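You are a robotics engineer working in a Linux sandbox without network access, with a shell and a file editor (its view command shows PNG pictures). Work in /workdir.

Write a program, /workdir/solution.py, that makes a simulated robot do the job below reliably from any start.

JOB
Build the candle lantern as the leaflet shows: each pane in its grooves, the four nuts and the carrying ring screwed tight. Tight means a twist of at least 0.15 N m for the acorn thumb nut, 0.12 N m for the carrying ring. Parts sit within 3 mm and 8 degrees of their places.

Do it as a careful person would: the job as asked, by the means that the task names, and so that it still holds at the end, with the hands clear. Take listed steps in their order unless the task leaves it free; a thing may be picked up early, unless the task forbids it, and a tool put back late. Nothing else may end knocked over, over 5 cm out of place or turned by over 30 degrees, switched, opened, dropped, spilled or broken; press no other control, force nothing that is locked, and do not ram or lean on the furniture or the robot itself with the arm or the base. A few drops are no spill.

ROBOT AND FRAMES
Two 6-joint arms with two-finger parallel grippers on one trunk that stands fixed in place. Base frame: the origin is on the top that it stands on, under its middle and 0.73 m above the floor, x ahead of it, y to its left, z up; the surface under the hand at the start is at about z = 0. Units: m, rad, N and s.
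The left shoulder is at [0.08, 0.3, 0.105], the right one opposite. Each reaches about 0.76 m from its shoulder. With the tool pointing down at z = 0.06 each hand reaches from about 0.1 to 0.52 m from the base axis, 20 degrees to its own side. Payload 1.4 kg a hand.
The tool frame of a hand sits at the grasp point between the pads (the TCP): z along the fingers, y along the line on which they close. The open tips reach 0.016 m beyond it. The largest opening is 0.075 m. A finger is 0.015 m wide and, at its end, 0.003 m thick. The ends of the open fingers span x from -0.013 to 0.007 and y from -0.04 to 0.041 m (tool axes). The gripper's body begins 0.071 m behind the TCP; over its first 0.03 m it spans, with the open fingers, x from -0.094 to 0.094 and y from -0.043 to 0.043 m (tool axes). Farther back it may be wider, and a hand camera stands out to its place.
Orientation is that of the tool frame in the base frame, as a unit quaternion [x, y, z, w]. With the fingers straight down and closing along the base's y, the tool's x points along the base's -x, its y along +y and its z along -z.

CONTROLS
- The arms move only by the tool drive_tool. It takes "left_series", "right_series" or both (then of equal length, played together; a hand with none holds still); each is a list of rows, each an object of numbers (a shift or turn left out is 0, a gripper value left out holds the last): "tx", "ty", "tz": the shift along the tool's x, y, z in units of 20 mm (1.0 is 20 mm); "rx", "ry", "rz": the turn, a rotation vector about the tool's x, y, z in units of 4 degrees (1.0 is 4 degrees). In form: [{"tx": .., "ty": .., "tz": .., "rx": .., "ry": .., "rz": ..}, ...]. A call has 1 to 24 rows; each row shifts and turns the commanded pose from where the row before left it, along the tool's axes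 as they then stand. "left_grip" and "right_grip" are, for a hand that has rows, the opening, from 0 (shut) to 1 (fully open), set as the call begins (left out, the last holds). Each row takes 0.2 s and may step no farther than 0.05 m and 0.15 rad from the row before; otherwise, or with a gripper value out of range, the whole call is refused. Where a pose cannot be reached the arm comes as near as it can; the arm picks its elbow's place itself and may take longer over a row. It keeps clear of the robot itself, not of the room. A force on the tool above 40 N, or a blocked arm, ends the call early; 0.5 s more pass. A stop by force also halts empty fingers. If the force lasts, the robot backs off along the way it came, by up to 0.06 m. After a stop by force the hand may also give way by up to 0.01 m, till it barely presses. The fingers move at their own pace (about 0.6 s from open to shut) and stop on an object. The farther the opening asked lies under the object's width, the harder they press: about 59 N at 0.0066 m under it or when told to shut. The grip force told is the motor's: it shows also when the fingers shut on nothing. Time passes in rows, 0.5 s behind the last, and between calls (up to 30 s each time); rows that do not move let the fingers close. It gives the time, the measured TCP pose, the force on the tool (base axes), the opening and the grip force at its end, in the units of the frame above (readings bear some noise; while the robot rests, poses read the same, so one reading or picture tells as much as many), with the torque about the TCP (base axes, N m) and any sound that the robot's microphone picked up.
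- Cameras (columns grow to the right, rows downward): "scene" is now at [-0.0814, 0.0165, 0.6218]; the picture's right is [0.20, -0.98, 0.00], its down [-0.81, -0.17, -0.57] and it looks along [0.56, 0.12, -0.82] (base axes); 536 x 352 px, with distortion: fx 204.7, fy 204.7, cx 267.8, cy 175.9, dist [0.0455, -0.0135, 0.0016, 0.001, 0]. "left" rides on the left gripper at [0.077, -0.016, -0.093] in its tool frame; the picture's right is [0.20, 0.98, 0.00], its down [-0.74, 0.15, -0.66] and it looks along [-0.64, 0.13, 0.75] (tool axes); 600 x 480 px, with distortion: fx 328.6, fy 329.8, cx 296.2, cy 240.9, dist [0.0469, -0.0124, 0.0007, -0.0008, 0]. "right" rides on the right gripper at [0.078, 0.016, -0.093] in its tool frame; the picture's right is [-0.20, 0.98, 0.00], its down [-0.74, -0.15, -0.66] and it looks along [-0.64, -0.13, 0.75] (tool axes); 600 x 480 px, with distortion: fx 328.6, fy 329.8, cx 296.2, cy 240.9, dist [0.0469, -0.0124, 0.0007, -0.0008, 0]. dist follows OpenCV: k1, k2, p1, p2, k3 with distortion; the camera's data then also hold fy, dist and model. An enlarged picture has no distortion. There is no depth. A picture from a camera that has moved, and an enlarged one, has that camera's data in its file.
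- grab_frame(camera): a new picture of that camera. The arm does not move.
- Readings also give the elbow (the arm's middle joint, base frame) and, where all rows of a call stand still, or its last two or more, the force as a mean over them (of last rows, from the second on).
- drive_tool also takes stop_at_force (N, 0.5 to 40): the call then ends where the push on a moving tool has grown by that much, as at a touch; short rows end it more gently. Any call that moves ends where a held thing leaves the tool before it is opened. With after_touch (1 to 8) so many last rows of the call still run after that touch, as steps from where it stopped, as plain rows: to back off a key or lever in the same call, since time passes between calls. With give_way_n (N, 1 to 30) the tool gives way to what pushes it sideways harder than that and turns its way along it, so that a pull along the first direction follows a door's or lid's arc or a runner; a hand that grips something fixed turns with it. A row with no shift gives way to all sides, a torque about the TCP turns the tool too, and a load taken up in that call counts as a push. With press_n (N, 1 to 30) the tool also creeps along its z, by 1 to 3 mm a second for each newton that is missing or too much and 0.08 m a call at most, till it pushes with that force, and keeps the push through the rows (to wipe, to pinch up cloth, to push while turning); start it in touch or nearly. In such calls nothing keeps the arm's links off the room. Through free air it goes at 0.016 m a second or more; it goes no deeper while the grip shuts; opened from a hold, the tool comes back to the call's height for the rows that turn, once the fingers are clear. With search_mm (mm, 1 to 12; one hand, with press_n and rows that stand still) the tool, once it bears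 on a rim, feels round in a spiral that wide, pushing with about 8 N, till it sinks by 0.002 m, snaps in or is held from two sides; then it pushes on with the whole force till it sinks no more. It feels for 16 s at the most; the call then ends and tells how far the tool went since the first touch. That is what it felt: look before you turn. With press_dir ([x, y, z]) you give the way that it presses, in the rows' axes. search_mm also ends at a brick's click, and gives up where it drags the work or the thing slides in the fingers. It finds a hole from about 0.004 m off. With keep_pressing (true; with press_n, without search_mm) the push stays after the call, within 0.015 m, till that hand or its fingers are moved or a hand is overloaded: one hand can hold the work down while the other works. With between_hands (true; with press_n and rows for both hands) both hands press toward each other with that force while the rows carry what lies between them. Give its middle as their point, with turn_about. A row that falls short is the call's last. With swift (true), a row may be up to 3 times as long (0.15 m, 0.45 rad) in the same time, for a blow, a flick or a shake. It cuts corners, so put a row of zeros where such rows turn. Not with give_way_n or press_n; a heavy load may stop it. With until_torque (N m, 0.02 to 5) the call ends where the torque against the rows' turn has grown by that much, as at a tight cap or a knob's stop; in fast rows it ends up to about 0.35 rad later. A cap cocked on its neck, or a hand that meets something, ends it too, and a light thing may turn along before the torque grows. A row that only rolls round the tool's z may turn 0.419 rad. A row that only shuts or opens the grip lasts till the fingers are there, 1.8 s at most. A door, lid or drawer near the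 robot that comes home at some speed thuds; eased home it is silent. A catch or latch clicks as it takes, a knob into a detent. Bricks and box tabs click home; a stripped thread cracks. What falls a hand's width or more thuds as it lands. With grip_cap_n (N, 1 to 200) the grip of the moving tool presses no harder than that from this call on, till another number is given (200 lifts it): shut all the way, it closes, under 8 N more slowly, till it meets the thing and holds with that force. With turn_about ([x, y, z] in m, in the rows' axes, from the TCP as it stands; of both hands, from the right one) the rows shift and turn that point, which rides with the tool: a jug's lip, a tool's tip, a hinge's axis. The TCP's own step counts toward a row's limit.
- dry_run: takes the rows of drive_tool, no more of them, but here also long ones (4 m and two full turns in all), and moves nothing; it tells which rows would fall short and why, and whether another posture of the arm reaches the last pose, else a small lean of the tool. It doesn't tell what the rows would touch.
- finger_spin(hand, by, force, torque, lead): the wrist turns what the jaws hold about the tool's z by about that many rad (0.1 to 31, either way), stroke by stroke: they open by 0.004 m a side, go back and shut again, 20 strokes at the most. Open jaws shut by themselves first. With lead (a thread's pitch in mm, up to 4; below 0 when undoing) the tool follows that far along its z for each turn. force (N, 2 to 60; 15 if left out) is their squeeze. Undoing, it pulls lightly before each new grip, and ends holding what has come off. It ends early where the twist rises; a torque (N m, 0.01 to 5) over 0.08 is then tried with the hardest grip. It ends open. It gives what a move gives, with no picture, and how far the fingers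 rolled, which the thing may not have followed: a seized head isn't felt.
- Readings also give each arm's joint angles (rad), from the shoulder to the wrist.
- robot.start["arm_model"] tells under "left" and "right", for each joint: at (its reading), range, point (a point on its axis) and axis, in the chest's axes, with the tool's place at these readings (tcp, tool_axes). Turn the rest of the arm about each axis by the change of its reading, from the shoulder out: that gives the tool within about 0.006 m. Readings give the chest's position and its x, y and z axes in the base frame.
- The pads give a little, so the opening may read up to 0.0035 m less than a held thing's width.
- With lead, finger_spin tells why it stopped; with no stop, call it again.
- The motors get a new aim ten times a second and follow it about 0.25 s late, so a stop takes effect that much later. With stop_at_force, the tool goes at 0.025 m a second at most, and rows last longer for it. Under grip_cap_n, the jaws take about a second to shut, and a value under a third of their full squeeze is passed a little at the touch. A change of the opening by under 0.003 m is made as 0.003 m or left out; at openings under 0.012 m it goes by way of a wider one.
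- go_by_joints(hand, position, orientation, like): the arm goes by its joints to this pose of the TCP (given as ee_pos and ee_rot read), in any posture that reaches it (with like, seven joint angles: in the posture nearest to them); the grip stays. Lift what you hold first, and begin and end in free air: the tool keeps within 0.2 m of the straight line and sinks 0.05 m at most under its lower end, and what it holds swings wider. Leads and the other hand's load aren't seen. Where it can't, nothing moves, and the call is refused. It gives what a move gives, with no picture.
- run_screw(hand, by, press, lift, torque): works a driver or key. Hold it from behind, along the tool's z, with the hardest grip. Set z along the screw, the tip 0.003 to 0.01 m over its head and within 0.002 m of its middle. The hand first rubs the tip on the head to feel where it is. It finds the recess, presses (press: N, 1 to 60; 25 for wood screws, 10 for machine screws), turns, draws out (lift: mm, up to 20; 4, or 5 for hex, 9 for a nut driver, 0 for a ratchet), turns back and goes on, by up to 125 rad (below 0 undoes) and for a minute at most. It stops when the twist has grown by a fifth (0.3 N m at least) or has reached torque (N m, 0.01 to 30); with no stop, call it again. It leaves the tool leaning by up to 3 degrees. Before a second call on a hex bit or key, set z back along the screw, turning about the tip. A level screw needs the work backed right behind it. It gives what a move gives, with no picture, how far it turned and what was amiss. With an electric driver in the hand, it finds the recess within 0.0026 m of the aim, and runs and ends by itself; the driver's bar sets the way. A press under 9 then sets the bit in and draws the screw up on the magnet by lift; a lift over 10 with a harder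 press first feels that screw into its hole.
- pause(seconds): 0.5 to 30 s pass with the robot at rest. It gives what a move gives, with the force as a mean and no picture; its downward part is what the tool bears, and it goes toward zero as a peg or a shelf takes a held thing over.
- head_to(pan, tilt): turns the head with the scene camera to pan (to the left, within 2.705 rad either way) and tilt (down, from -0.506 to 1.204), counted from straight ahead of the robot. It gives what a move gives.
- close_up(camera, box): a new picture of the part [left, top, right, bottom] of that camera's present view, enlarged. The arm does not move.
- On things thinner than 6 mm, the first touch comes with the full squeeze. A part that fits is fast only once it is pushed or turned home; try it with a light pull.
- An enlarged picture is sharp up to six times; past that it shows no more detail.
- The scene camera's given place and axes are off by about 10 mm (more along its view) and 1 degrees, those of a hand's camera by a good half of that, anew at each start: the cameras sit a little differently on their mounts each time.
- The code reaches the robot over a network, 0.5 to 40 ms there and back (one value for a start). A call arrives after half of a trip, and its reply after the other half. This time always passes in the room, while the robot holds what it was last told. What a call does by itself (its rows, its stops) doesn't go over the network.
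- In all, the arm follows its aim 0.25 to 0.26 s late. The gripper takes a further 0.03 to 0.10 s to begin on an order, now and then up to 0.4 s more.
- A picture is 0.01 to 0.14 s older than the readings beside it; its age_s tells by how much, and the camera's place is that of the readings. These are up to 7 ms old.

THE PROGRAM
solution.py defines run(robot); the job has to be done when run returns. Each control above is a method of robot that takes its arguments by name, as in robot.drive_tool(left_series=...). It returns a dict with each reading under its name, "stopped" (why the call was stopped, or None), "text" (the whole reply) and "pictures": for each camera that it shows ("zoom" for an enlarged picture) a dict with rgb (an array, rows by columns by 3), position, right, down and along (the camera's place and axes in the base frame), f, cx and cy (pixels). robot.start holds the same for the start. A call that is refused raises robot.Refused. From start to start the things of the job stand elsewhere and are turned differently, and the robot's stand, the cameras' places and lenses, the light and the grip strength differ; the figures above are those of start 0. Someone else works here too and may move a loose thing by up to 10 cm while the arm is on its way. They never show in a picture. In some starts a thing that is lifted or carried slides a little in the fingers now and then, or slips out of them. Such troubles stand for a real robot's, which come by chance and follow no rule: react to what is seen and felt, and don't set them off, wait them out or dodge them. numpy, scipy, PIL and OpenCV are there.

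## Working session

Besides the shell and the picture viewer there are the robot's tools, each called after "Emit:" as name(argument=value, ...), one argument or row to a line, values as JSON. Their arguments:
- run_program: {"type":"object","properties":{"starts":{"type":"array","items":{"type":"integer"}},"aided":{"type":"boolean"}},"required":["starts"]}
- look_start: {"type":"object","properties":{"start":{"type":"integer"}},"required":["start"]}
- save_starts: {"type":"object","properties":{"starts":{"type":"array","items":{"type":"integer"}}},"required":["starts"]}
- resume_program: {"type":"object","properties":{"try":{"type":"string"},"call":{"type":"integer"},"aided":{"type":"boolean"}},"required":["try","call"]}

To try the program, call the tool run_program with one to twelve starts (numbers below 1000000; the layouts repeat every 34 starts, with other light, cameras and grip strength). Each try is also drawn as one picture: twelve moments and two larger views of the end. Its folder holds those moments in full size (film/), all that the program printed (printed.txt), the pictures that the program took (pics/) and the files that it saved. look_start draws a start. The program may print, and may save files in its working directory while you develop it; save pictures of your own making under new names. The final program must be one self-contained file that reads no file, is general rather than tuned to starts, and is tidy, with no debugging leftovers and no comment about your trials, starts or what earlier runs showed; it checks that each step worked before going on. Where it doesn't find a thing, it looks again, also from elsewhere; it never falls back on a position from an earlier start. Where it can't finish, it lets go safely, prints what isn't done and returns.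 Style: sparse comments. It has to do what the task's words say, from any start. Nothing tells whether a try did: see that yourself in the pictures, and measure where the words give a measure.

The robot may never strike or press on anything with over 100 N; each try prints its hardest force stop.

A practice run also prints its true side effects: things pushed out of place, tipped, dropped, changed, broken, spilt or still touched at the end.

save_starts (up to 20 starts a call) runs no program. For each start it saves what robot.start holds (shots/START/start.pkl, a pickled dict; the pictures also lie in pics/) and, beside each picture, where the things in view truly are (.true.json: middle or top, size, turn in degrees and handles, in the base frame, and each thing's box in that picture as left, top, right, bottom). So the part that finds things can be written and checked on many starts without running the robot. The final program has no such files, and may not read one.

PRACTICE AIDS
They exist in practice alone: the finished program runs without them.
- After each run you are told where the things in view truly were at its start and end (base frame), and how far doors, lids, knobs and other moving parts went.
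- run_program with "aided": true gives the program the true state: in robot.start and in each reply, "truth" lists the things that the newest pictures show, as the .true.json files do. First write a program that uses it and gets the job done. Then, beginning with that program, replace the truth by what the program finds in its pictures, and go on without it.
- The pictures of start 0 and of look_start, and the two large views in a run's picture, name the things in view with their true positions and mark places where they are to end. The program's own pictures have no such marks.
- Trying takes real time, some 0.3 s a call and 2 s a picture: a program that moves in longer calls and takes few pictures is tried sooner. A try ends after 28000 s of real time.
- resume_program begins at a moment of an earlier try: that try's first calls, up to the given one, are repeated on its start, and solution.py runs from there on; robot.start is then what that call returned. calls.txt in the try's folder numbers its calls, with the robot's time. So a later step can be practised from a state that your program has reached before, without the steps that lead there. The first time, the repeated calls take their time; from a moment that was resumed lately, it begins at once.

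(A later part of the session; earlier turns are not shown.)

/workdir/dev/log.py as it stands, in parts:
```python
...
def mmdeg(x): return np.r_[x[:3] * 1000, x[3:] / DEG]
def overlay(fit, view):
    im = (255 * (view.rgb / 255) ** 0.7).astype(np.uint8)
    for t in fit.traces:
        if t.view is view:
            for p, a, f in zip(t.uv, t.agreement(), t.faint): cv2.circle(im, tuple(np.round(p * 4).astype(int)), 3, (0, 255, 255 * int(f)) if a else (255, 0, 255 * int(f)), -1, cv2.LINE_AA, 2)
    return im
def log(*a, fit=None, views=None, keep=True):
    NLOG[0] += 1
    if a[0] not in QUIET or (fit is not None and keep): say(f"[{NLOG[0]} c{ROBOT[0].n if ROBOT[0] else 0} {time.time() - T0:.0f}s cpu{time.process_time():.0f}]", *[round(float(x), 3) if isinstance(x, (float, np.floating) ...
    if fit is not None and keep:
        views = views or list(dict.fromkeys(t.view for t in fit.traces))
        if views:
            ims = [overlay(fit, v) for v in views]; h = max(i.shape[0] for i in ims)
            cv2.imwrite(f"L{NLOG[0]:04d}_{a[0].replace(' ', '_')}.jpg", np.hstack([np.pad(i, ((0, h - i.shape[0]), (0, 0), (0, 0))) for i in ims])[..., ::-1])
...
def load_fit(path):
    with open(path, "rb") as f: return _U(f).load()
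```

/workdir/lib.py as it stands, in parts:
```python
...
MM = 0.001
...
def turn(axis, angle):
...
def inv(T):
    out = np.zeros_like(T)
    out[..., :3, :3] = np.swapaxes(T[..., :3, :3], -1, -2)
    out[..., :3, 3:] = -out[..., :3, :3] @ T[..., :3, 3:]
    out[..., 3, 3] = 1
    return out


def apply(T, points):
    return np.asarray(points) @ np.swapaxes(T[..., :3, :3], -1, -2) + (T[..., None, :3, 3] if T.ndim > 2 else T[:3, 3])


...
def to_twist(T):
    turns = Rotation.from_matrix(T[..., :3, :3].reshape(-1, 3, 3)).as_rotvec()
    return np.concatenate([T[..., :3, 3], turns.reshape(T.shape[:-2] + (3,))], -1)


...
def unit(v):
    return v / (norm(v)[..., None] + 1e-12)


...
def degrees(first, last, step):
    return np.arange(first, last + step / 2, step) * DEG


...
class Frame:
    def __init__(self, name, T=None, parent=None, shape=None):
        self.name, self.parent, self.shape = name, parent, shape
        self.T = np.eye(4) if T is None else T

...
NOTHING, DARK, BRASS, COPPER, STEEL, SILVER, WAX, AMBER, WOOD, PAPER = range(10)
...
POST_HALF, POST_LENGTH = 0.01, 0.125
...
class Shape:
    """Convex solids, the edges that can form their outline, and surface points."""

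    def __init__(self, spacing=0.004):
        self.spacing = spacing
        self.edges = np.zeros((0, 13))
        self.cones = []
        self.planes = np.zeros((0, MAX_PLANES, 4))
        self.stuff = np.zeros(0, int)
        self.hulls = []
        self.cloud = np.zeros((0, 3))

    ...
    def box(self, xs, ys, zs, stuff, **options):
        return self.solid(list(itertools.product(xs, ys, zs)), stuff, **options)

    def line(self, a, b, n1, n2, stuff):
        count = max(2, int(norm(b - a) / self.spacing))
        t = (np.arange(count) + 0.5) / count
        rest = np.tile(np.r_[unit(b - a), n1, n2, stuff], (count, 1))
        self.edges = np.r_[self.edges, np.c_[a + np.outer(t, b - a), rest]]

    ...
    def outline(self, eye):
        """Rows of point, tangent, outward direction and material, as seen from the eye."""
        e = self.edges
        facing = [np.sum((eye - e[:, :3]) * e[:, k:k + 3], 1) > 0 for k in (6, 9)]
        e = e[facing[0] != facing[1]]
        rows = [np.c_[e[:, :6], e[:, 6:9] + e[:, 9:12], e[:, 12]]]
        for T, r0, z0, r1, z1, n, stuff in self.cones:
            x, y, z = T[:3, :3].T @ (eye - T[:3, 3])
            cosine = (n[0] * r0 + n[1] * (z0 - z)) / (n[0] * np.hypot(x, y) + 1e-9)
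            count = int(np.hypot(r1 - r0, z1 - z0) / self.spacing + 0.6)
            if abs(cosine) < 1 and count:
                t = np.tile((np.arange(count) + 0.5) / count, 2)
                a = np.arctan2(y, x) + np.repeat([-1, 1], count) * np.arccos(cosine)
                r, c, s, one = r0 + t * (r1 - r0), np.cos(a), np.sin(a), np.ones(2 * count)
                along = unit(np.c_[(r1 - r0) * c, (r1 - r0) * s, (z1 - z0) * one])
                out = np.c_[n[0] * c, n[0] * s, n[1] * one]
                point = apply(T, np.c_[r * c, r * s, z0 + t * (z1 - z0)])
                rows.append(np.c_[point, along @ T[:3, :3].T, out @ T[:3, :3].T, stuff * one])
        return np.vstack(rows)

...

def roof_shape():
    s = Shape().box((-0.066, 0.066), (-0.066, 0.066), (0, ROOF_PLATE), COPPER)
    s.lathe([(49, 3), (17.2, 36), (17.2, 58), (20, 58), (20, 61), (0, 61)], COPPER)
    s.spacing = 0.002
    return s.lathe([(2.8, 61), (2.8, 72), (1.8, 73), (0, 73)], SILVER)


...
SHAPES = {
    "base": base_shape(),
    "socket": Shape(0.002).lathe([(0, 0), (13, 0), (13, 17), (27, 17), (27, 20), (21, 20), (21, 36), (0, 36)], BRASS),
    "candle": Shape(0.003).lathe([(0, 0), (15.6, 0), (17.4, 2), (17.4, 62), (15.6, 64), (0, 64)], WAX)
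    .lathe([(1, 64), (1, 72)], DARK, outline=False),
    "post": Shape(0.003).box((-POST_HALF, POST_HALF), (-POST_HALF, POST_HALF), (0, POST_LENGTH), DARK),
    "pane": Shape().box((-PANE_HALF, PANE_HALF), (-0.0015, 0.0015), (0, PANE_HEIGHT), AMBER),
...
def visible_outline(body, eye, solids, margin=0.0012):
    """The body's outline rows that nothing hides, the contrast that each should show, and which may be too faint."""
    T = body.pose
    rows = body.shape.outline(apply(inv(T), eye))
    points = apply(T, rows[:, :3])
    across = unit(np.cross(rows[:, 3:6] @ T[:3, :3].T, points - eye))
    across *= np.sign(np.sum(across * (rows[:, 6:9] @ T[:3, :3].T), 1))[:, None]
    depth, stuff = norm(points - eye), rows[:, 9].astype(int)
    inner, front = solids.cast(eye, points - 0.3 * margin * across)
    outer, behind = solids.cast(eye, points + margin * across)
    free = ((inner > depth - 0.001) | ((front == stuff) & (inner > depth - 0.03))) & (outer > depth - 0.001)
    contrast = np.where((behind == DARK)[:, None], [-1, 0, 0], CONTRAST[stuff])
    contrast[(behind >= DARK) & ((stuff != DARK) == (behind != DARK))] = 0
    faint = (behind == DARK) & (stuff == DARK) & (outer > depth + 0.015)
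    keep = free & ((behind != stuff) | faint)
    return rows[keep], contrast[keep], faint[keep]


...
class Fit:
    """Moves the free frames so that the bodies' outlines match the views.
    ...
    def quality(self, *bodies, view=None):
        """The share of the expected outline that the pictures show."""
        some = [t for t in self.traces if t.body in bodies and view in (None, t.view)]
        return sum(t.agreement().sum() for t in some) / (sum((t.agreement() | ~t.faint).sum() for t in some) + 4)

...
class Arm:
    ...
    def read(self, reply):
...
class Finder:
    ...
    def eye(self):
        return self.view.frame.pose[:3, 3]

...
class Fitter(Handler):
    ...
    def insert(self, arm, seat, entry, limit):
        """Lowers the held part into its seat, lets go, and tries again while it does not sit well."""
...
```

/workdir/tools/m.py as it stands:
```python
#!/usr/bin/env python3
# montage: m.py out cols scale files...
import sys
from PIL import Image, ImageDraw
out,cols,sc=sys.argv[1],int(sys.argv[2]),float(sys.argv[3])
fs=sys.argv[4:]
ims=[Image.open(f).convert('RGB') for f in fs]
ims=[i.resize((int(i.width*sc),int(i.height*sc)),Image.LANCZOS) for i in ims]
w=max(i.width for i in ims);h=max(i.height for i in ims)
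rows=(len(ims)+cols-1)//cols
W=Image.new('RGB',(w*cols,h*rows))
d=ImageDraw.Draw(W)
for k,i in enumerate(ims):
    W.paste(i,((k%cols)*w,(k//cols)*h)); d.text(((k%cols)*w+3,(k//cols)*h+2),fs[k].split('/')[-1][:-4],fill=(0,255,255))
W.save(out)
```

```bash
cd /workdir && cat src/75_fit.py src/80_job.py dev/log.py dev/r3.py dev/r5.py build.sh tools/l.sh
```

```text
# ------------------------------------------------------------ fitting parts

# How far built-in parts can lie from their places.
SEATED_PLAY = {"post": spread(0.5, 0.5, 0.1, 0.3, 0.3, 3), "roof": spread(0.5, 0.5, 0.3, 0.1, 0.1, 0.4)}

PECKS = MM * np.array([(-0.8, 0), (-1, 0), (-1, 0.8), (-1, -0.8), (-2, 0), (0.3, 0), (-1, 1.6), (-1, -1.6), (-3, 0), (1.3, 0)])


class Fitter(Handler):
    """Lines held parts up by sight and lowers them into their seats."""

    def lantern(self):
        """The built-in parts by which the cameras find the lantern."""
        return [self.base] + self.seated("post") + self.seated("roof")

    def watch(self, observer, point, across, dip=0.2):
        """Brings the free hand's camera to where it best sees a shift of the point across its view."""
        holder = self.other(observer)
        q = self.vantages(observer, point, (0.15, 0.32), 5000)
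        eyes = (observer.frames(q)[-1] @ observer.camera.frame.T)[:, :3, 3]
        rays = unit(point - eyes)
        rating = (-abs(rays @ across) - abs(rays[:, 2] + dip) - 1.5 * norm(point - eyes)
                  - 0.15 * norm((q - observer.q) * LEVERS))
        best = np.argsort(-rating)[:200]
        swept = [cloud_of(holder.bodies[:3]) - [0, 0, h] for h in (0.05, 0.1, 0.15)]
        best = best[observer.clearance(q[best], np.vstack([self.obstacles(observer)] + swept)) > 0.02][:40]
        solids = Solids([f for f in self.bodies() if f not in observer.bodies])
        marks = point + [(0, 0, h) for h in (-0.04, -0.025, -0.01, 0.01, 0.03)]
        for k in best:
            rating[k] += 2 * np.mean(solids.cast(eyes[k], marks)[0] > norm(marks - eyes[k]) - 0.025)
        if len(best):
            self.travel(observer, q[best[rating[best].argmax()]])
        return len(best) > 0

    def inspect(self, arm, doubt, limit):
        """Fits the held part and the lantern in the pictures, from more sides until the doubt is under the limit."""
        part, observer, lantern = arm.load, self.other(arm), self.lantern()
        focus, points = part.pose[:3, 3], cloud_of(lantern + [part])
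        near = points[norm(points - focus) < 0.11]
        views = [arm.camera.look(np.r_[near, cloud_of([part])]), self.head.look(points)]
        if self.watching and observer.camera.sees(focus, 40):
            views.append(observer.snapshot(near))
        for attempt in range(3):
            free = {arm.grasp: doubt * HOLDS[part.name].play, arm.hand: 2 * doubt * HAND_DOUBT,
                    self.base: freedom(self.base, doubt, 0.5 * doubt), self.head.frame: 0.4 * HAND_DOUBT,
                    **{view.frame: 4 * HAND_DOUBT for view in views[2:]},
                    **{f: SEATED_PLAY[f.name] for f in lantern[1:]}}
            fit = Fit(views, [[part], lantern], free, self.bodies())
            size, direction = fit.doubt(part, self.base, focus)
            good = min(fit.quality(part), fit.quality(*lantern)) > 0.5
            log("inspect", part.name, [round(fit.quality(*g, view=v), 2) for g in ([part], lantern) for v in views], size * 1000,
                *map(mmdeg, (fit.x * fit.sigmas).reshape(-1, 6)[:3]), fit=fit, views=views)
            if (good and size < limit) or attempt == 2 or not self.watch(observer, focus, direction):
                break
            self.watching = True
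            fit.undo()
            views.append(observer.snapshot(near))
        fit.undo(*([self.head.frame] if good else fit.frames))
        arm.trust()
        return good

    def goal(self, arm, seat, height):
        return self.hand_for(arm, self.base.pose @ above(seat, height))

    def miss(self, arm, seat):
        """The held part's pose relative to its seat."""
        return to_twist(inv(self.base.pose @ seat) @ arm.load.pose)

    def line_up(self, arm, seat, height, doubt, limit, within):
        """Holds the part at this height over its seat, and looks until it hangs there."""
        for attempt in range(3):
            self.hover(arm, seat, height, within)
            if not self.inspect(arm, doubt, limit) and not self.inspect(arm, 5, limit):
                raise Lost(f"the {arm.load.name} or the lantern is not where it was")
            log("miss", mmdeg(self.miss(arm, seat)))
            if norm(self.miss(arm, seat)[:2]) < within:
                return
            doubt = 0.7
        self.hover(arm, seat, height, within)

    def hover(self, arm, seat, height, within):
        arm.settle(self.goal(arm, seat, height), 0.8 * within, 5, (arm.grasp.T @ arm.load.T)[:3, 3])

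    def lower(self, arm, seat, height, pace=0.1, **options):
        """Moves the part to this height over its seat; tells how far it stays off."""
        stopped = arm.glide(self.goal(arm, seat, height), pace, **options)
        log("lowered", height * 1000, mmdeg(self.miss(arm, seat)), arm.force, stopped)
        x, y, z = self.miss(arm, seat)[:3]
        return max(z - height, 0.7 * np.hypot(x, y))

    def enter(self, arm, seat, entry, limit, depth=0.013):
        """Brings the held part into the guide that it meets at the entry height, feeling whether it is held up."""
        self.watching = False
        self.line_up(arm, seat, entry + 0.014, 2, limit, 0.008)
        # A part that is held up slides away from the soft wrist, so it is best aimed a little toward the wrist.
        ahead = unit(apply(inv(self.base.pose), arm.hand.pose[:3, 3] + arm.hand.pose[:3, 2])[:2])
        for along, across in PECKS * limit / 0.0003:
            aim = shift(*along * ahead + across * ahead[::-1] * [-1, 1]) @ seat
            self.line_up(arm, aim, entry + 0.005, 0.7, limit, 3 * limit)
            if all(self.lower(arm, aim, entry - d) < 0.0025 for d in np.linspace(0.004, depth, int(depth / 0.004))):
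                return
            self.lower(arm, aim, entry + 0.007)
        raise Trouble(f"the {arm.load.name} does not go in")

    def sits(self, part, seat):
        """Checks by sight that a part that was let go lies in its seat."""
        others = [f for f in self.lantern() if f is not part]
        points, top = cloud_of(others + [part]), apply(part.pose, part.shape.corners.max(0) * [0, 0, 1])
        views = [self.head.look(points)] + [arm.snapshot(points) for arm in self.arms if arm.camera.sees(top, 20)]
        free = {part: spread(1, 1, 2.5, 0.5, 0.5, 2), self.base: freedom(self.base, 1, 0.5), self.head.frame: 0.4 * HAND_DOUBT,
                **{view.frame: 4 * HAND_DOUBT for view in views[1:]}, **{f: SEATED_PLAY[f.name] for f in others[1:]}}
        fit = Fit(views, [[part], others], free, self.bodies())
        fit.undo(self.head.frame)
        off = to_twist(inv(seat) @ part.T)
        log("sits", part.name, fit.quality(part), mmdeg(off), fit=fit, views=views)
        if fit.quality(part) < 0.4:
            raise Lost(f"the {part.name} is not in its place")
        return norm(off[:2]) < 0.003 and off[Z] < 0.0022

    def insert(self, arm, seat, entry, limit):
        """Lowers the held part into its seat, lets go, and tries again while it does not sit well."""
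        part = arm.load
        self.enter(arm, seat, entry, limit, min(0.013, entry - 0.002))
        # A post has to pass inside the base's rim, and then leaves the panes most room when pushed against it.
        outward = shift(*0.0025 * unit(seat[:3, 3] * [1, 1, 0]) * (part.name == "post"))
        for attempt in range(3):
            if self.lower(arm, inv(outward) @ seat, 0.009, 0.25, stop_at_force=20) > 0.005:
                raise Trouble(f"the {part.name} does not go home")
            self.lower(arm, inv(outward) @ seat, -0.003)
            self.lower(arm, outward @ seat, -0.001)
            part.attach(self.base)
            part.T, grip = seat, inv(part.pose) @ arm.hand.pose
            self.let_go(arm)
            self.rise(arm, HOVER)
            if self.sits(part, seat):
                return
            self.pick(arm, part, grip)
        raise Trouble(f"the {part.name} does not sit well")
# ------------------------------------------------------------------ the job

class Builder(Fitter):
    def prepare(self):
        self.clear_the_view()
        self.survey()
        self.calibration = Calibration(self.arms, self.head, self.base)
        for arm in self.arms:
            self.find_mount(arm, arm.camera.whole)
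        self.sight_base(None, 1)
        for arm in self.arms:
            self.calibrate(arm)
            self.park(arm)
        self.survey()

    def fit_round(self, name, floor, entry):
        """Lowers the socket or the candle between the rods."""
        top = ROD_TOP + 0.015 - floor
        arm, seat = self.fetch(self.loose(name)[0], above(ROUND, floor), top)
        self.line_up(arm, seat, top, 2, 0.001, 0.004)
        self.insert(arm, seat, entry - floor, 0.0004)
        self.rise(arm, top - HOVER)

    def open_seats(self, name, seats):
        taken = [f.T[:3, 3] for f in self.seated(name)]
        return np.array([T for T in seats if all(norm(T[:2, 3] - p[:2]) > 0.02 for p in taken)])

    def find_grooves(self, post):
        """Looks at two faces of a lying post and turns its frame so that the grooves lie on +x and +y."""
        middle = apply(post.pose, post.shape.core)
        arm = self.left if middle[Y] > 0 else self.right
        self.watch(arm, middle, post.pose[:3, Z], 0.7)
        view = self.locate(arm, post, 4)
        eye = unit(apply(inv(post.pose), view.frame.pose[:3, 3]) - post.shape.core)
        across, along = np.meshgrid(np.linspace(-0.008, 0.008, 33), np.linspace(0.02, 0.105, 30))
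        face = np.stack([POST_HALF + 0 * across, across, along], -1)
        grooved = np.zeros(4)
        for k, T in enumerate(FOUR_WAYS):
            if T[:3, X] @ eye > 0.3:
                shade = np.log(np.median(view.sample(view.project(apply(post.pose @ T, face)))[..., 0], 0))
                steps = abs(shade[3:] - shade[:-3])
                grooved[k] = np.clip(np.log(steps[7:-7].max() / 0.15), -1, 1)
                log("groove", k, T[:3, X] @ eye, T[:3, X] @ post.pose[2, :3], steps[7:-7].max(), np.r_[steps[:5], steps[-5:]].max())
        if np.count_nonzero(grooved) < 2:
            raise Trouble("the grooves of a post cannot be seen")
        post.T = post.T @ FOUR_WAYS[np.argmax(grooved + np.roll(grooved, -1) - np.roll(grooved, -2) - np.roll(grooved, -3))]
        log("grooves", grooved)

    def fit_post(self):
        post = self.loose("post")[0]
        self.find_grooves(post)
        self.fit_upright(post, CORNERS, ROD_TOP)

    def fit_pane(self):
        self.fit_upright(self.loose("pane")[0], (SIDES[:, None] @ TWO_WAYS).reshape(-1, 4, 4), FLOOR + POST_LENGTH)

    def fit_upright(self, part, places, entry):
        """Lowers a post over its rod or a pane into its grooves."""
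        arm, seat = self.fetch(part, self.open_seats(part.name, above(places, FLOOR)), ROD_TOP + 0.014 - FLOOR)
        self.insert(arm, seat, entry - FLOOR, 0.0003)
import pickle, time, sys
np.set_printoptions(precision=2, suppress=True, linewidth=220)
np.set_printoptions(legacy='1.25')
QUIET = ["settle", "guess", "sight", "mount", "parked", "pano"]; T0 = time.time(); NLOG = [0]; ROBOT = [None]
def say(*a, **k):
    with open("log.txt", "a") as f: print(*a, file=f)
def mmdeg(x): return np.r_[x[:3] * 1000, x[3:] / DEG]
def overlay(fit, view):
    im = (255 * (view.rgb / 255) ** 0.7).astype(np.uint8)
    for t in fit.traces:
        if t.view is view:
            for p, a, f in zip(t.uv, t.agreement(), t.faint): cv2.circle(im, tuple(np.round(p * 4).astype(int)), 3, (0, 255, 255 * int(f)) if a else (255, 0, 255 * int(f)), -1, cv2.LINE_AA, 2)
    return im
def log(*a, fit=None, views=None, keep=True):
    NLOG[0] += 1
    if a[0] not in QUIET or (fit is not None and keep): say(f"[{NLOG[0]} c{ROBOT[0].n if ROBOT[0] else 0} {time.time() - T0:.0f}s cpu{time.process_time():.0f}]", *[round(float(x), 3) if isinstance(x, (float, np.floating)) else x for x in a], flush=True)
    if fit is not None and keep:
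        views = views or list(dict.fromkeys(t.view for t in fit.traces))
        if views:
            ims = [overlay(fit, v) for v in views]; h = max(i.shape[0] for i in ims)
            cv2.imwrite(f"L{NLOG[0]:04d}_{a[0].replace(' ', '_')}.jpg", np.hstack([np.pad(i, ((0, h - i.shape[0]), (0, 0), (0, 0))) for i in ims])[..., ::-1])
class Spy:
    def __init__(s, robot): s.r = robot; s.n = 0; s.start = robot.start; s.Refused = robot.Refused; s.truth = robot.start.get("truth") or []; s.last = robot.start; ROBOT[0] = s
    def __getattr__(s, k):
        if k.startswith("__"): raise AttributeError(k)
        def call(**kw):
            r = getattr(s.r, k)(**kw); s.n += 1; s.last = r
            if r.get("truth") and r.get("pictures"): s.truth = r["truth"]
            if r.get("stopped") or "reach" in r["text"] or "sound" in r["text"].lower(): say("   !!", s.n, k, r.get("stopped"), [l for l in r["text"].split("\n") if "reach" in l or "sound" in l.lower()], flush=True)
            return r
        return call
KINDS = dict(base="base", socket="socket", candle="wax", post="post", pane="pane", roof="roof", nut="nut", ring="ring")
def kind_of(t): return [k for k, w in KINDS.items() if w in t["name"].split()][0]
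def truth_pose(t):
    k = kind_of(t); x, y, z = t["centre"]; yaw = t.get("yaw", 0) * DEG
    if k == "post": return flat(x, y, yaw + PI / 2, z) @ turn(Y, PI / 2) @ shift(z=-POST_LENGTH / 2)
    return flat(x, y, yaw, 0.006 if k == "pane" else 0)
class _P(pickle.Pickler):
    def persistent_id(s, o):
        if isinstance(o, Spy): return ("robot",)
        if isinstance(o, type) and globals().get(o.__name__) is o and o.__module__ == Frame.__module__: return ("cls", o.__name__)
        if isinstance(o, Shape):
            for n, v in globals().items():
                if v is o: return ("g", n)
                if isinstance(v, dict) and n.isupper():
                    for k, w in v.items():
                        if w is o: return ("d", n, k)
class _U(pickle.Unpickler):
    def persistent_load(s, p): return ROBOT[0] if p[0] == "robot" else globals()[p[1]] if p[0] != "d" else globals()[p[1]][p[2]]
def checkpoint(b, name):
    with open(f"ck_{ROBOT[0].n}.pkl", "wb") as f: _P(f).dump(b)
    print("CHECKPOINT", name, "call", ROBOT[0].n, flush=True)
def restore(run, call):
    ROBOT[0].n = call
    with open(f"/workdir/runs/{run}/ck_{call}.pkl", "rb") as f: return _U(f).load()
def guarded(f):
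    def run(robot):
        import traceback
        try: f(Spy(robot))
        except Exception: print(''.join(l for l in traceback.format_exc().splitlines(True) if l.strip()[0] not in '~^')[-500:])
    return run
View.__getstate__ = lambda s: {k: v for k, v in s.__dict__.items() if k != "tones"}
DUMP = [False]; _fit_init = Fit.__init__
def _dumping(s, views, groups, free, others=(), **kw):
    if DUMP[0] and views[0].size[0] <= 600:
        with open(f"F{NLOG[0] + 1:04d}.pkl", "wb") as f: _P(f).dump((views, groups, free, list(others)))
    _fit_init(s, views, groups, free, others, **kw)
Fit.__init__ = _dumping
def load_fit(path):
    with open(path, "rb") as f: return _U(f).load()
@guarded
def run(robot):
    DUMP[0] = False
    b = Builder(robot); b.prepare()
    log("calibrated", b.misses, b.base.T[:2, 3], yaw_of(b.base.T) / DEG)
    checkpoint(b, "prepared"); DUMP[0] = True
    b.fit_round("socket", FLOOR, PEG_TOP)
    b.fit_round("candle", FLOOR + CUP_FLOOR, FLOOR + CUP_TOP); checkpoint(b, "candle")
    for k in range(4): b.fit_post(); checkpoint(b, "post")
    for k in range(4): b.fit_pane(); checkpoint(b, "pane")
@guarded
def run(robot):
    DUMP[0] = True
    b = restore("029_start10", 297)
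    for k in range(2):
        b.fit_upright("post", CORNERS, ROD_TOP); checkpoint(b, "post")
#!/bin/bash
cd /workdir; python3 - "$@" <<'PY'
import sys,glob
t='\n\n'.join(open(f).read().rstrip('\n')+'\n' for f in sorted(glob.glob('src/*.py')))
open('lib.py','w').write(t)
open('solution.py','w').write(t+''.join('\n\n'+open(f).read() for f in sys.argv[1:]))
PY
python3 -m py_compile solution.py
#!/bin/bash
# l.sh [run-prefix] : compact log
d=$(ls -d /workdir/runs/${1:-}* | tail -1); sed -E 's/ +/ /g; s/\[ /[/g; s/ \]/]/g; s/ [0-9]+s cpu[0-9]+\]/]/; s/(-?)0\.([ \]])/0\2/g' $d/log.txt
```

```bash
cd /workdir && tools/l.sh 032_start1 | tail -22 | cut -c1-260; echo; tools/l.sh 032_start8 | tail -18 | cut -c1-260; tail -5 runs/032_start8/calls.txt | cut -c1-300; cat runs/032_start8/printed.txt | tail -8
```

```text
[188 c200] miss [0.18 0.15 143.73 -0.08 0.11 -0.36]
[189 c201] lowered 135.0 [0.12 0.08 135.4 -0. 0.04 0.04] [2. -1.6 -0.6] None
[190 c202] lowered 130.5 [0.39 0.43 130.4 -0. 0.04 0.04] [3. -2. -1.] None
[191 c203] lowered 126.0 [-0.12 -0.48 125.8 -0.08 -0.03 0.08] [1.8 -0.5 -0.9] None
[192 c204] lowered 9.0 [-0.36 -0.1 10.38 -0.15 -0.24 0.19] [1.1 -0.7 -0.6] None
[193 c205] lowered -3.0 [0.68 -2.28 0.56 -0.55 -0.25 0.12] [0.7 -0.3 3.3] None
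[194 c206] lowered -1.0 [2.42 0.51 0.58 -0.29 -0.21 0.74] [-0.2 8.2 -1.1] None
[195 c211] sits post 0.931 [1.23 0.19 -0.38 -0.14 -0.16 0.58]
[196 c213] locate post 0.918 [0. -0.14 -2.6 -0.04 -0. -0.01] [-0.09 -1.77 0.75 -0.05 -0.59 -0.1]
[197 c213] groove 0 0.661 1.0 2.105 0.05
[198 c213] groove 1 0.75 0.0 1.475 0.057
[199 c213] grooves [1. 1. 0. 0.]
[200 c213] plan post 0.0 left [1.0, 0.0, 1.08, 0.59]
[201 c213] passes 0.518
[202 c215] locate post 0.573 [0.17 -0. -3.27 0.03 0.18 -0.02] [-0.73 0.06 -4.1 0.55 1.34 -0.49]
[204 c217] locate post 0.522 [-0.36 0.01 2.11 -0.01 1.37 0.01] [1.23 -0.2 3.43 -0.03 0.15 0.08]
[207 c219] at grip [-0.21 0.81 -0.79 0.09 -0.06 0.21]
[208 c220] gripped post 19.7 54.0
[209 c228] locate post 0.389 [0.32 0.02 0.23 0.18 3.03 0.1] [1.92 3.9 1.05 0.14 0.57 0.19]
[211 c230] locate post 0.136 [-0.05 0.05 -0.45 -0.2 1.09 -0.2] [1.3 -0.94 0.73 0.1 0. 0.1]
[215 c232] at grip [0.62 -0.5 0.2 0.36 0.29 -0.36]
[216 c233] gripped post 0.0 41.2

[185 c196] locate post 0.922 [-0.04 0.52 0. -0. -0. 0.23] [0.19 -0.34 0.22 0. 0.03 0.01]
[188 c198] at grip [-0.85 0.16 -0.78 -0.03 0. 0.18]
[189 c199] gripped post 19.9 46.5
[190 c200] lowered 9.0 [-1.57 -1.41 7.44 -0.02 0.53 -0.02] [-1.6 0.1 -5.6] None
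[191 c201] lowered -3.0 [0.07 -1.13 -0.98 -0.05 -0.19 -0.] [0.4 -0.4 4.6] None
[192 c202] lowered -1.0 [2.57 1.45 -0.29 0.29 -0.42 0.37] [-2.6 4.7 -5.3] None
[193 c206] sits post 0.945 [0.42 0.33 -0.37 -0.11 -0.15 -0.25]
[194 c208] locate post 0.945 [-0. -0.62 -0.88 0.05 -0. 0.] [0.15 -0.65 -0.71 0.14 0.07 -0.07]
[195 c208] groove 0 0.711 1.0 2.099 0.055
[196 c208] groove 1 0.703 -0.0 1.387 0.039
[197 c208] grooves [1. 1. 0. 0.]
[198 c208] plan post 0.0 left [1.0, 0.0, 1.09, 0.9]
[199 c208] passes 0.729
[200 c210] locate post 0.869 [-0.93 -0. -3.77 0.01 0.11 -0.01] [-0.78 -0.6 -4.47 0.23 0.04 -0.12]
[202 c212] locate post 0.873 [1.21 0. -0.11 0.01 -0.26 -0.01] [0.83 0.78 0.82 0.05 0.18 -0.14]
[205 c214] at grip [-1.07 -0.23 -0.55 0.11 0.02 0.01]
[206 c215] gripped post 19.9 48.1
 !! 219 drive_tool stopped in row 6 (left hand): the held thing left the tool; the commanded pose is now the measured one []
215 283.4 s drive_tool
216 286.0 s drive_tool
217 291.6 s drive_tool
218 292.9 s drive_tool
219 295.1 s drive_tool
  File "solution.py", line 1218, in travel
    stopped = arm.play(path[1:], 0.7 if arm.load else 1.0, gap=gap)
  File "solution.py", line 852, in play
    return self.send(np.column_stack([np.interp(at, length, column) for column in path.T]), **options)
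  File "solution.py", line 835, in send
    raise Lost(f"the {self.load.name} slipped out of the fingers")
<run_path>.Lost: the post slipped out of the fingers
```

```bash
cd /workdir/runs/032_start1 && python3 ../../tools/m.py /tmp/a.jpg 2 1 L0202*.jpg L0204*.jpg L0209*.jpg L0211*.jpg
```

```text
(no output)
```

View /tmp/a.jpg

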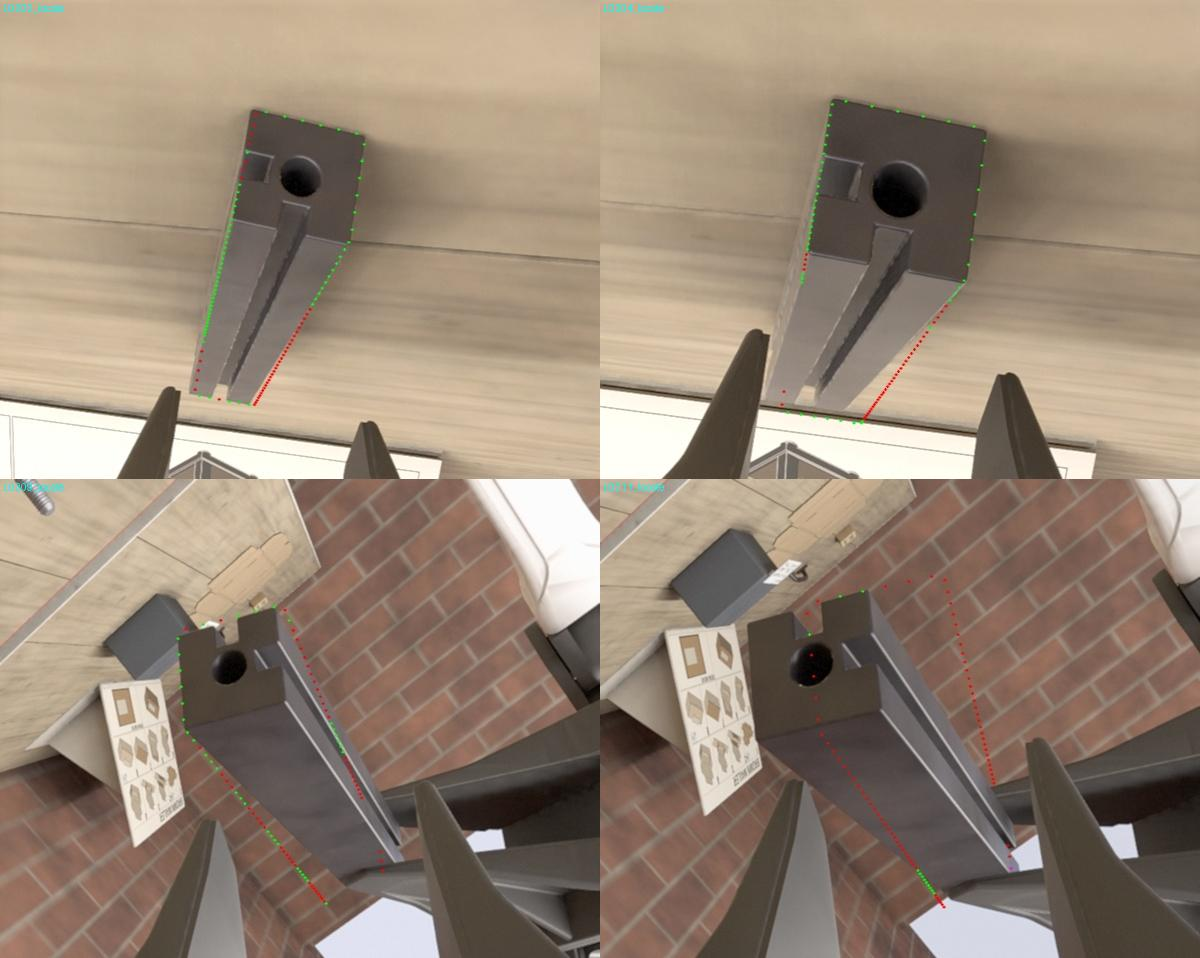

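```bash
cd /workdir && cat dev/v1.py; ls runs/032_start1/F*.pkl | wc -l; ls runs/032_start8/F*.pkl | wc -l; du -sh runs; df -h /workdir | tail -1; ls runs/032_start1/pics | wc -l; ls runs/031_start10/ck* runs/029_start10/ck*
```

```text
import sys, os; sys.path.insert(0, ".")
exec(open("lib.py").read()); exec(open("dev/log.py").read())
def say(*a, **k): print(*a)
run = sys.argv[1]
import glob
run = sorted(glob.glob(f"runs/{run}*"))[-1]
for n in sys.argv[2:]:
    views, groups, free, others = load_fit(f"{run}/F{int(n):04d}.pkl")
    t = time.process_time()
    fit = Fit(views, groups, free, others)
    print(n, round(time.process_time() - t, 2), [round(fit.quality(*g, view=v), 2) for g in groups for v in views], *map(mmdeg, (fit.x * fit.sigmas).reshape(-1, 6)[:3]))
    ims = [overlay(fit, v) for v in views]; h = max(i.shape[0] for i in ims)
    cv2.imwrite(f"/tmp/v{n}.png", np.hstack([np.pad(i, ((0, h - i.shape[0]), (0, 0), (0, 0))) for i in ims])[..., ::-1])
34
33
1.1G	runs
/dev/vda        252G  2.6G   79G   4% /
178
runs/029_start10/ck_252.pkl
runs/029_start10/ck_297.pkl
runs/031_start10/ck_353.pkl
runs/031_start10/ck_409.pkl
```

```bash
cd /workdir && cat > dev/v2.py <<'EOF'
import sys, os; sys.path.insert(0, ".")
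exec(open("lib.py").read()); exec(open("dev/log.py").read())
run = "runs/032_start1"
for n in (202, 204, 209, 211):
    for scale in (0.3, 0.6, 1, 2):
        views, groups, free, others = load_fit(f"{run}/F{n:04d}.pkl")
        out = []
        T0_ = {f: f.T for f in free}
        for rep in range(3):
            fit = Fit(views, groups, {f: s * scale for f, s in free.items()}, others)
            out.append(round(fit.quality(*groups[0]), 2))
        print(n, scale, out, *[mmdeg(to_twist(inv(T0_[f]) @ f.T)) for f in free])
EOF
python3 dev/v2.py
```

```text
202 0.3 [0.75, 0.75, 0.74] [ 1.07 -0.   -1.64  0.02 -0.36 -0.01] [-0.05  0.69 -1.64  0.22  0.69 -0.31]
202 0.6 [0.75, 0.73, 0.74] [ 1.13 -0.   -1.61  0.02 -0.35 -0.01] [-0.05  0.73 -1.61  0.31  0.7  -0.39]
202 1 [0.57, 0.65, 0.64] [ 1.01 -0.01 -5.27  0.06 -0.46 -0.03] [-1.64  0.58 -7.09  1.09  2.1  -1.08]
202 2 [0.75, 0.75, 0.75] [-0.22 -0.   -4.76 -0.02  0.38 -0.01] [ 0.11 -0.18 -4.36  0.41 -1.14 -0.32]
204 0.3 [0.47, 0.45, 0.42] [ 0.3   0.01  0.27 -0.    0.57  0.  ] [ 1.16  0.19  1.56 -0.02  0.15  0.  ]
204 0.6 [0.45, 0.45, 0.45] [-0.15  0.01  1.37  0.01  1.09  0.01] [ 1.17 -0.09  2.66 -0.03  0.39  0.06]
204 1 [0.52, 0.42, 0.42] [-0.36  0.02  2.93 -0.03  1.45  0.02] [ 1.28 -0.2   4.27 -0.14 -0.05  0.17]
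204 2 [0.52, 0.42, 0.41] [-0.42  0.01  2.79 -0.03  1.43  0.03] [ 1.26 -0.2   4.15 -0.24 -0.01  0.26]
209 0.3 [0.11, 0.16, 0.09] [ 0.08  0.02 -0.01 -0.07  1.94 -0.06] [1.79 0.47 1.35 0.17 0.07 0.3 ]
209 0.6 [0.16, 0.16, 0.63] [ 0.22 -0.01 -0.19 -0.3   5.6  -0.28] [ 2.03 -0.09 -2.33  0.53 -0.72  1.02]
209 1 [0.39, 0.68, 0.68] [ 0.42 -0.02 -0.36  0.03  6.32 -0.04] [ 3.43 -0.21 -4.85  0.78 -0.02  1.04]
209 2 [0.68, 0.69, 0.69] [ 0.45 -0.02 -0.32  0.03  6.27 -0.1 ] [ 3.51 -0.12 -4.97  0.81 -0.11  0.97]
211 0.3 [0.17, 0.19, 0.2] [ 0.07 -0.02 -0.07 -0.07  0.25 -0.01] [-0.14 -0.02 -0.67 -0.01 -0.08  0.02]
211 0.6 [0.21, 0.21, 0.21] [-0.12  0.06 -0.31 -0.24 -0.04 -0.27] [ 1.22 -0.8   1.24  0.06 -0.    0.04]
211 1 [0.14, 0.54, 0.56] [-0.78 -0.01  0.11 -0.72  5.24 -1.3 ] [-1.63 -0.91  0.69  0.31 -0.75  0.23]
211 2 [0.59, 0.66, 0.66] [ 0.95 -0.1  -1.48  0.16  6.95 -0.29] [ 2.41 -1.32 -3.98  0.37 -0.14  0.29]
```

```bash
cd /workdir && cp lib.py /tmp/lib_old.py && python3 - <<'EOF'
import re
p='src/20_shapes.py'; s=open(p).read()
s=s.replace('''    def __init__(self, spacing=0.004):
        self.spacing = spacing
''','''    def __init__(self, spacing=0.004, creased=False):
        self.spacing, self.creased = spacing, creased
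''')
s=s.replace('''        """Rows of point, tangent, outward direction and material, as seen from the eye."""
        e = self.edges
        facing = [np.sum((eye - e[:, :3]) * e[:, k:k + 3], 1) > 0 for k in (6, 9)]
        e = e[facing[0] != facing[1]]
        rows = [np.c_[e[:, :6], e[:, 6:9] + e[:, 9:12], e[:, 12]]]
''','''        """Rows of point, tangent, outward direction and material (none for a crease), as seen from the eye."""
        e = self.edges
        facing = np.array([np.sum(unit(eye - e[:, :3]) * e[:, k:k + 3], 1) for k in (6, 9)])
        crease = self.creased & (facing > 0.1).all(0)
        rows = [np.c_[e[:, :6], e[:, 6:9] + e[:, 9:12], e[:, 12] * ~crease][crease | (facing.prod(0) < 0)]]
''')
s=s.replace('''def roof_shape():''','''def post_shape(grooved):
    s = Shape(0.003, creased=True).box((-POST_HALF, POST_HALF), (-POST_HALF, POST_HALF), (0, POST_LENGTH), DARK)
    if grooved:
        s.edges = s.edges[(s.edges[:, :2].max(1) < 0.0099) | (abs(s.edges[:, :2]).min(1) > 0.003)]
        notch = np.array([(10, -2.5, 0), (5, -2.5, 0), (5, 2.5, 0), (10, 2.5, 0)]) * MM
        bore = apply(turn(Z, degrees(0, 360, 60)), [(0.0036, 0, 0)])[:, 0]
        for z, up in ((0, (0, 0, -1)), (POST_LENGTH, (0, 0, 1))):
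            for corners in (notch, notch[:, [Y, X, Z]], bore):
                for a, b in zip(corners + [0, 0, z], corners[1:] + [0, 0, z]):
                    s.line(a, b, up, up, DARK)
        s.spacing = 0.006
        for a in np.r_[notch[::3], notch[::3, [Y, X, Z]]]:
            s.line(a, a + [0, 0, POST_LENGTH], *[np.rint(a / POST_HALF)] * 2, DARK)
    return s


def roof_shape():''')
s=s.replace('''    "post": Shape(0.003).box((-POST_HALF, POST_HALF), (-POST_HALF, POST_HALF), (0, POST_LENGTH), DARK),''','''    "post": post_shape(False),
    "grooved post": post_shape(True),''')
open(p,'w').write(s)
p='src/30_vision.py'; s=open(p).read()
s=s.replace('''    across *= np.sign(np.sum(across * (rows[:, 6:9] @ T[:3, :3].T), 1))[:, None]
    depth''','''    across[np.sum(across * (rows[:, 6:9] @ T[:3, :3].T), 1) < 0] *= -1
    depth''')
s=s.replace('''    faint = (behind == DARK) & (stuff == DARK) & (outer > depth + 0.015)
    keep = free & ((behind != stuff) | faint)
''','''    crease = (stuff == NOTHING) & (np.minimum(inner, outer) > depth - 0.012)
    faint = crease | ((behind == DARK) & (stuff == DARK) & (outer > depth + 0.015))
    keep = crease | (free & (stuff != NOTHING) & ((behind != stuff) | faint))
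    contrast[crease] = 0
''')
open(p,'w').write(s)
EOF
./build.sh && cat > dev/v2.py <<'EOF'
import sys, os; sys.path.insert(0, ".")
exec(open("lib.py").read()); exec(open("dev/log.py").read())
run = "runs/032_start1"
for n in (202, 204, 209, 211):
    for scale in (0.3, 0.6, 1, 2):
        views, groups, free, others = load_fit(f"{run}/F{n:04d}.pkl")
        groups[0][0].shape = SHAPES["grooved post"]
        out = []
        T0_ = {f: f.T for f in free}
        for rep in range(3):
            fit = Fit(views, groups, {f: s * scale for f, s in free.items()}, others)
            out.append(round(fit.quality(*groups[0]), 2))
        print(n, scale, out, *[mmdeg(to_twist(inv(T0_[f]) @ f.T)) for f in free])
    cv2.imwrite(f"/tmp/v{n}.png", overlay(fit, views[0])[..., ::-1])
EOF
python3 dev/v2.py && python3 tools/m.py /tmp/a.jpg 2 1 /tmp/v{202,204,209,211}.png
```

```text
202 0.3 [0.81, 0.84, 0.84] [ 1.04 -0.   -1.44  0.01 -0.31 -0.01] [ 0.15  0.67 -1.21  0.18  0.48 -0.27]
202 0.6 [0.84, 0.84, 0.84] [ 1.24 -0.   -1.41  0.01 -0.3  -0.02] [ 0.15  0.79 -1.2   0.44  0.53 -0.51]
202 1 [0.84, 0.84, 0.84] [ 1.43 -0.   -1.19  0.01 -0.25 -0.02] [ 0.23  0.92 -0.89  0.7   0.46 -0.75]
202 2 [0.8, 0.84, 0.84] [ 1.48 -0.   -1.13  0.01 -0.23 -0.03] [ 0.24  0.94 -0.8   0.77  0.44 -0.83]
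204 0.3 [0.54, 0.6, 0.56] [ 0.06  0.01  1.01 -0.02  1.02  0.01] [ 1.26  0.03  2.39 -0.08 -0.01  0.08]
204 0.6 [0.77, 0.78, 0.72] [ 2.7   0.01  1.52 -0.06 -1.02  0.  ] [ 1.29  1.73  2.94 -0.18 -0.4  -0.09]
204 1 [0.63, 0.73, 0.72] [ 2.73  0.01  2.09 -0.07 -1.01  0.02] [ 1.26  1.78  3.5  -0.32 -0.51  0.05]
204 2 [0.8, 0.88, 0.88] [ 1.73  0.01  1.53 -0.19 -0.01 -0.06] [ 1.38  1.11  2.94  0.4  -1.95 -0.51]
209 0.3 [0.18, 0.16, 0.15] [-0.2  -0.01 -0.06  0.02  0.22 -0.01] [-1.45 -1.82 -0.06  0.21 -0.11  0.14]
209 0.6 [0.28, 0.54, 0.56] [ 0.47 -0.01 -0.08 -0.08  4.27  0.27] [ 3.14  2.52 -2.92 -0.09  0.38  0.81]
209 1 [0.56, 0.86, 0.86] [ 0.37 -0.02 -0.36 -0.26  6.11  0.09] [ 3.18 -0.51 -4.47  0.3  -0.17  1.33]
209 2 [0.66, 0.86, 0.87] [ 0.47 -0.03 -0.38  0.11  6.11 -0.36] [ 3.85  0.56 -5.26  1.08 -0.44  0.68]
211 0.3 [0.27, 0.29, 0.33] [-0.14 -0.01  0.13  0.07 -0.7   0.  ] [-0.62  0.   -0.07 -0.   -0.03 -0.04]
211 0.6 [0.23, 0.36, 0.8] [ 0.03 -0.07 -0.34 -0.27  6.37 -0.44] [-0.57 -0.63 -1.95  0.24 -0.4   0.3 ]
211 1 [0.18, 0.72, 0.85] [ 0.64 -0.1  -1.12 -0.3   6.43 -0.56] [ 1.49 -0.99 -3.28  0.27 -0.38  0.3 ]
211 2 [0.69, 0.85, 0.85] [ 1.02 -0.11 -1.45  0.15  6.84 -0.49] [ 2.38 -1.14 -4.15  0.4  -0.23  0.24]
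```

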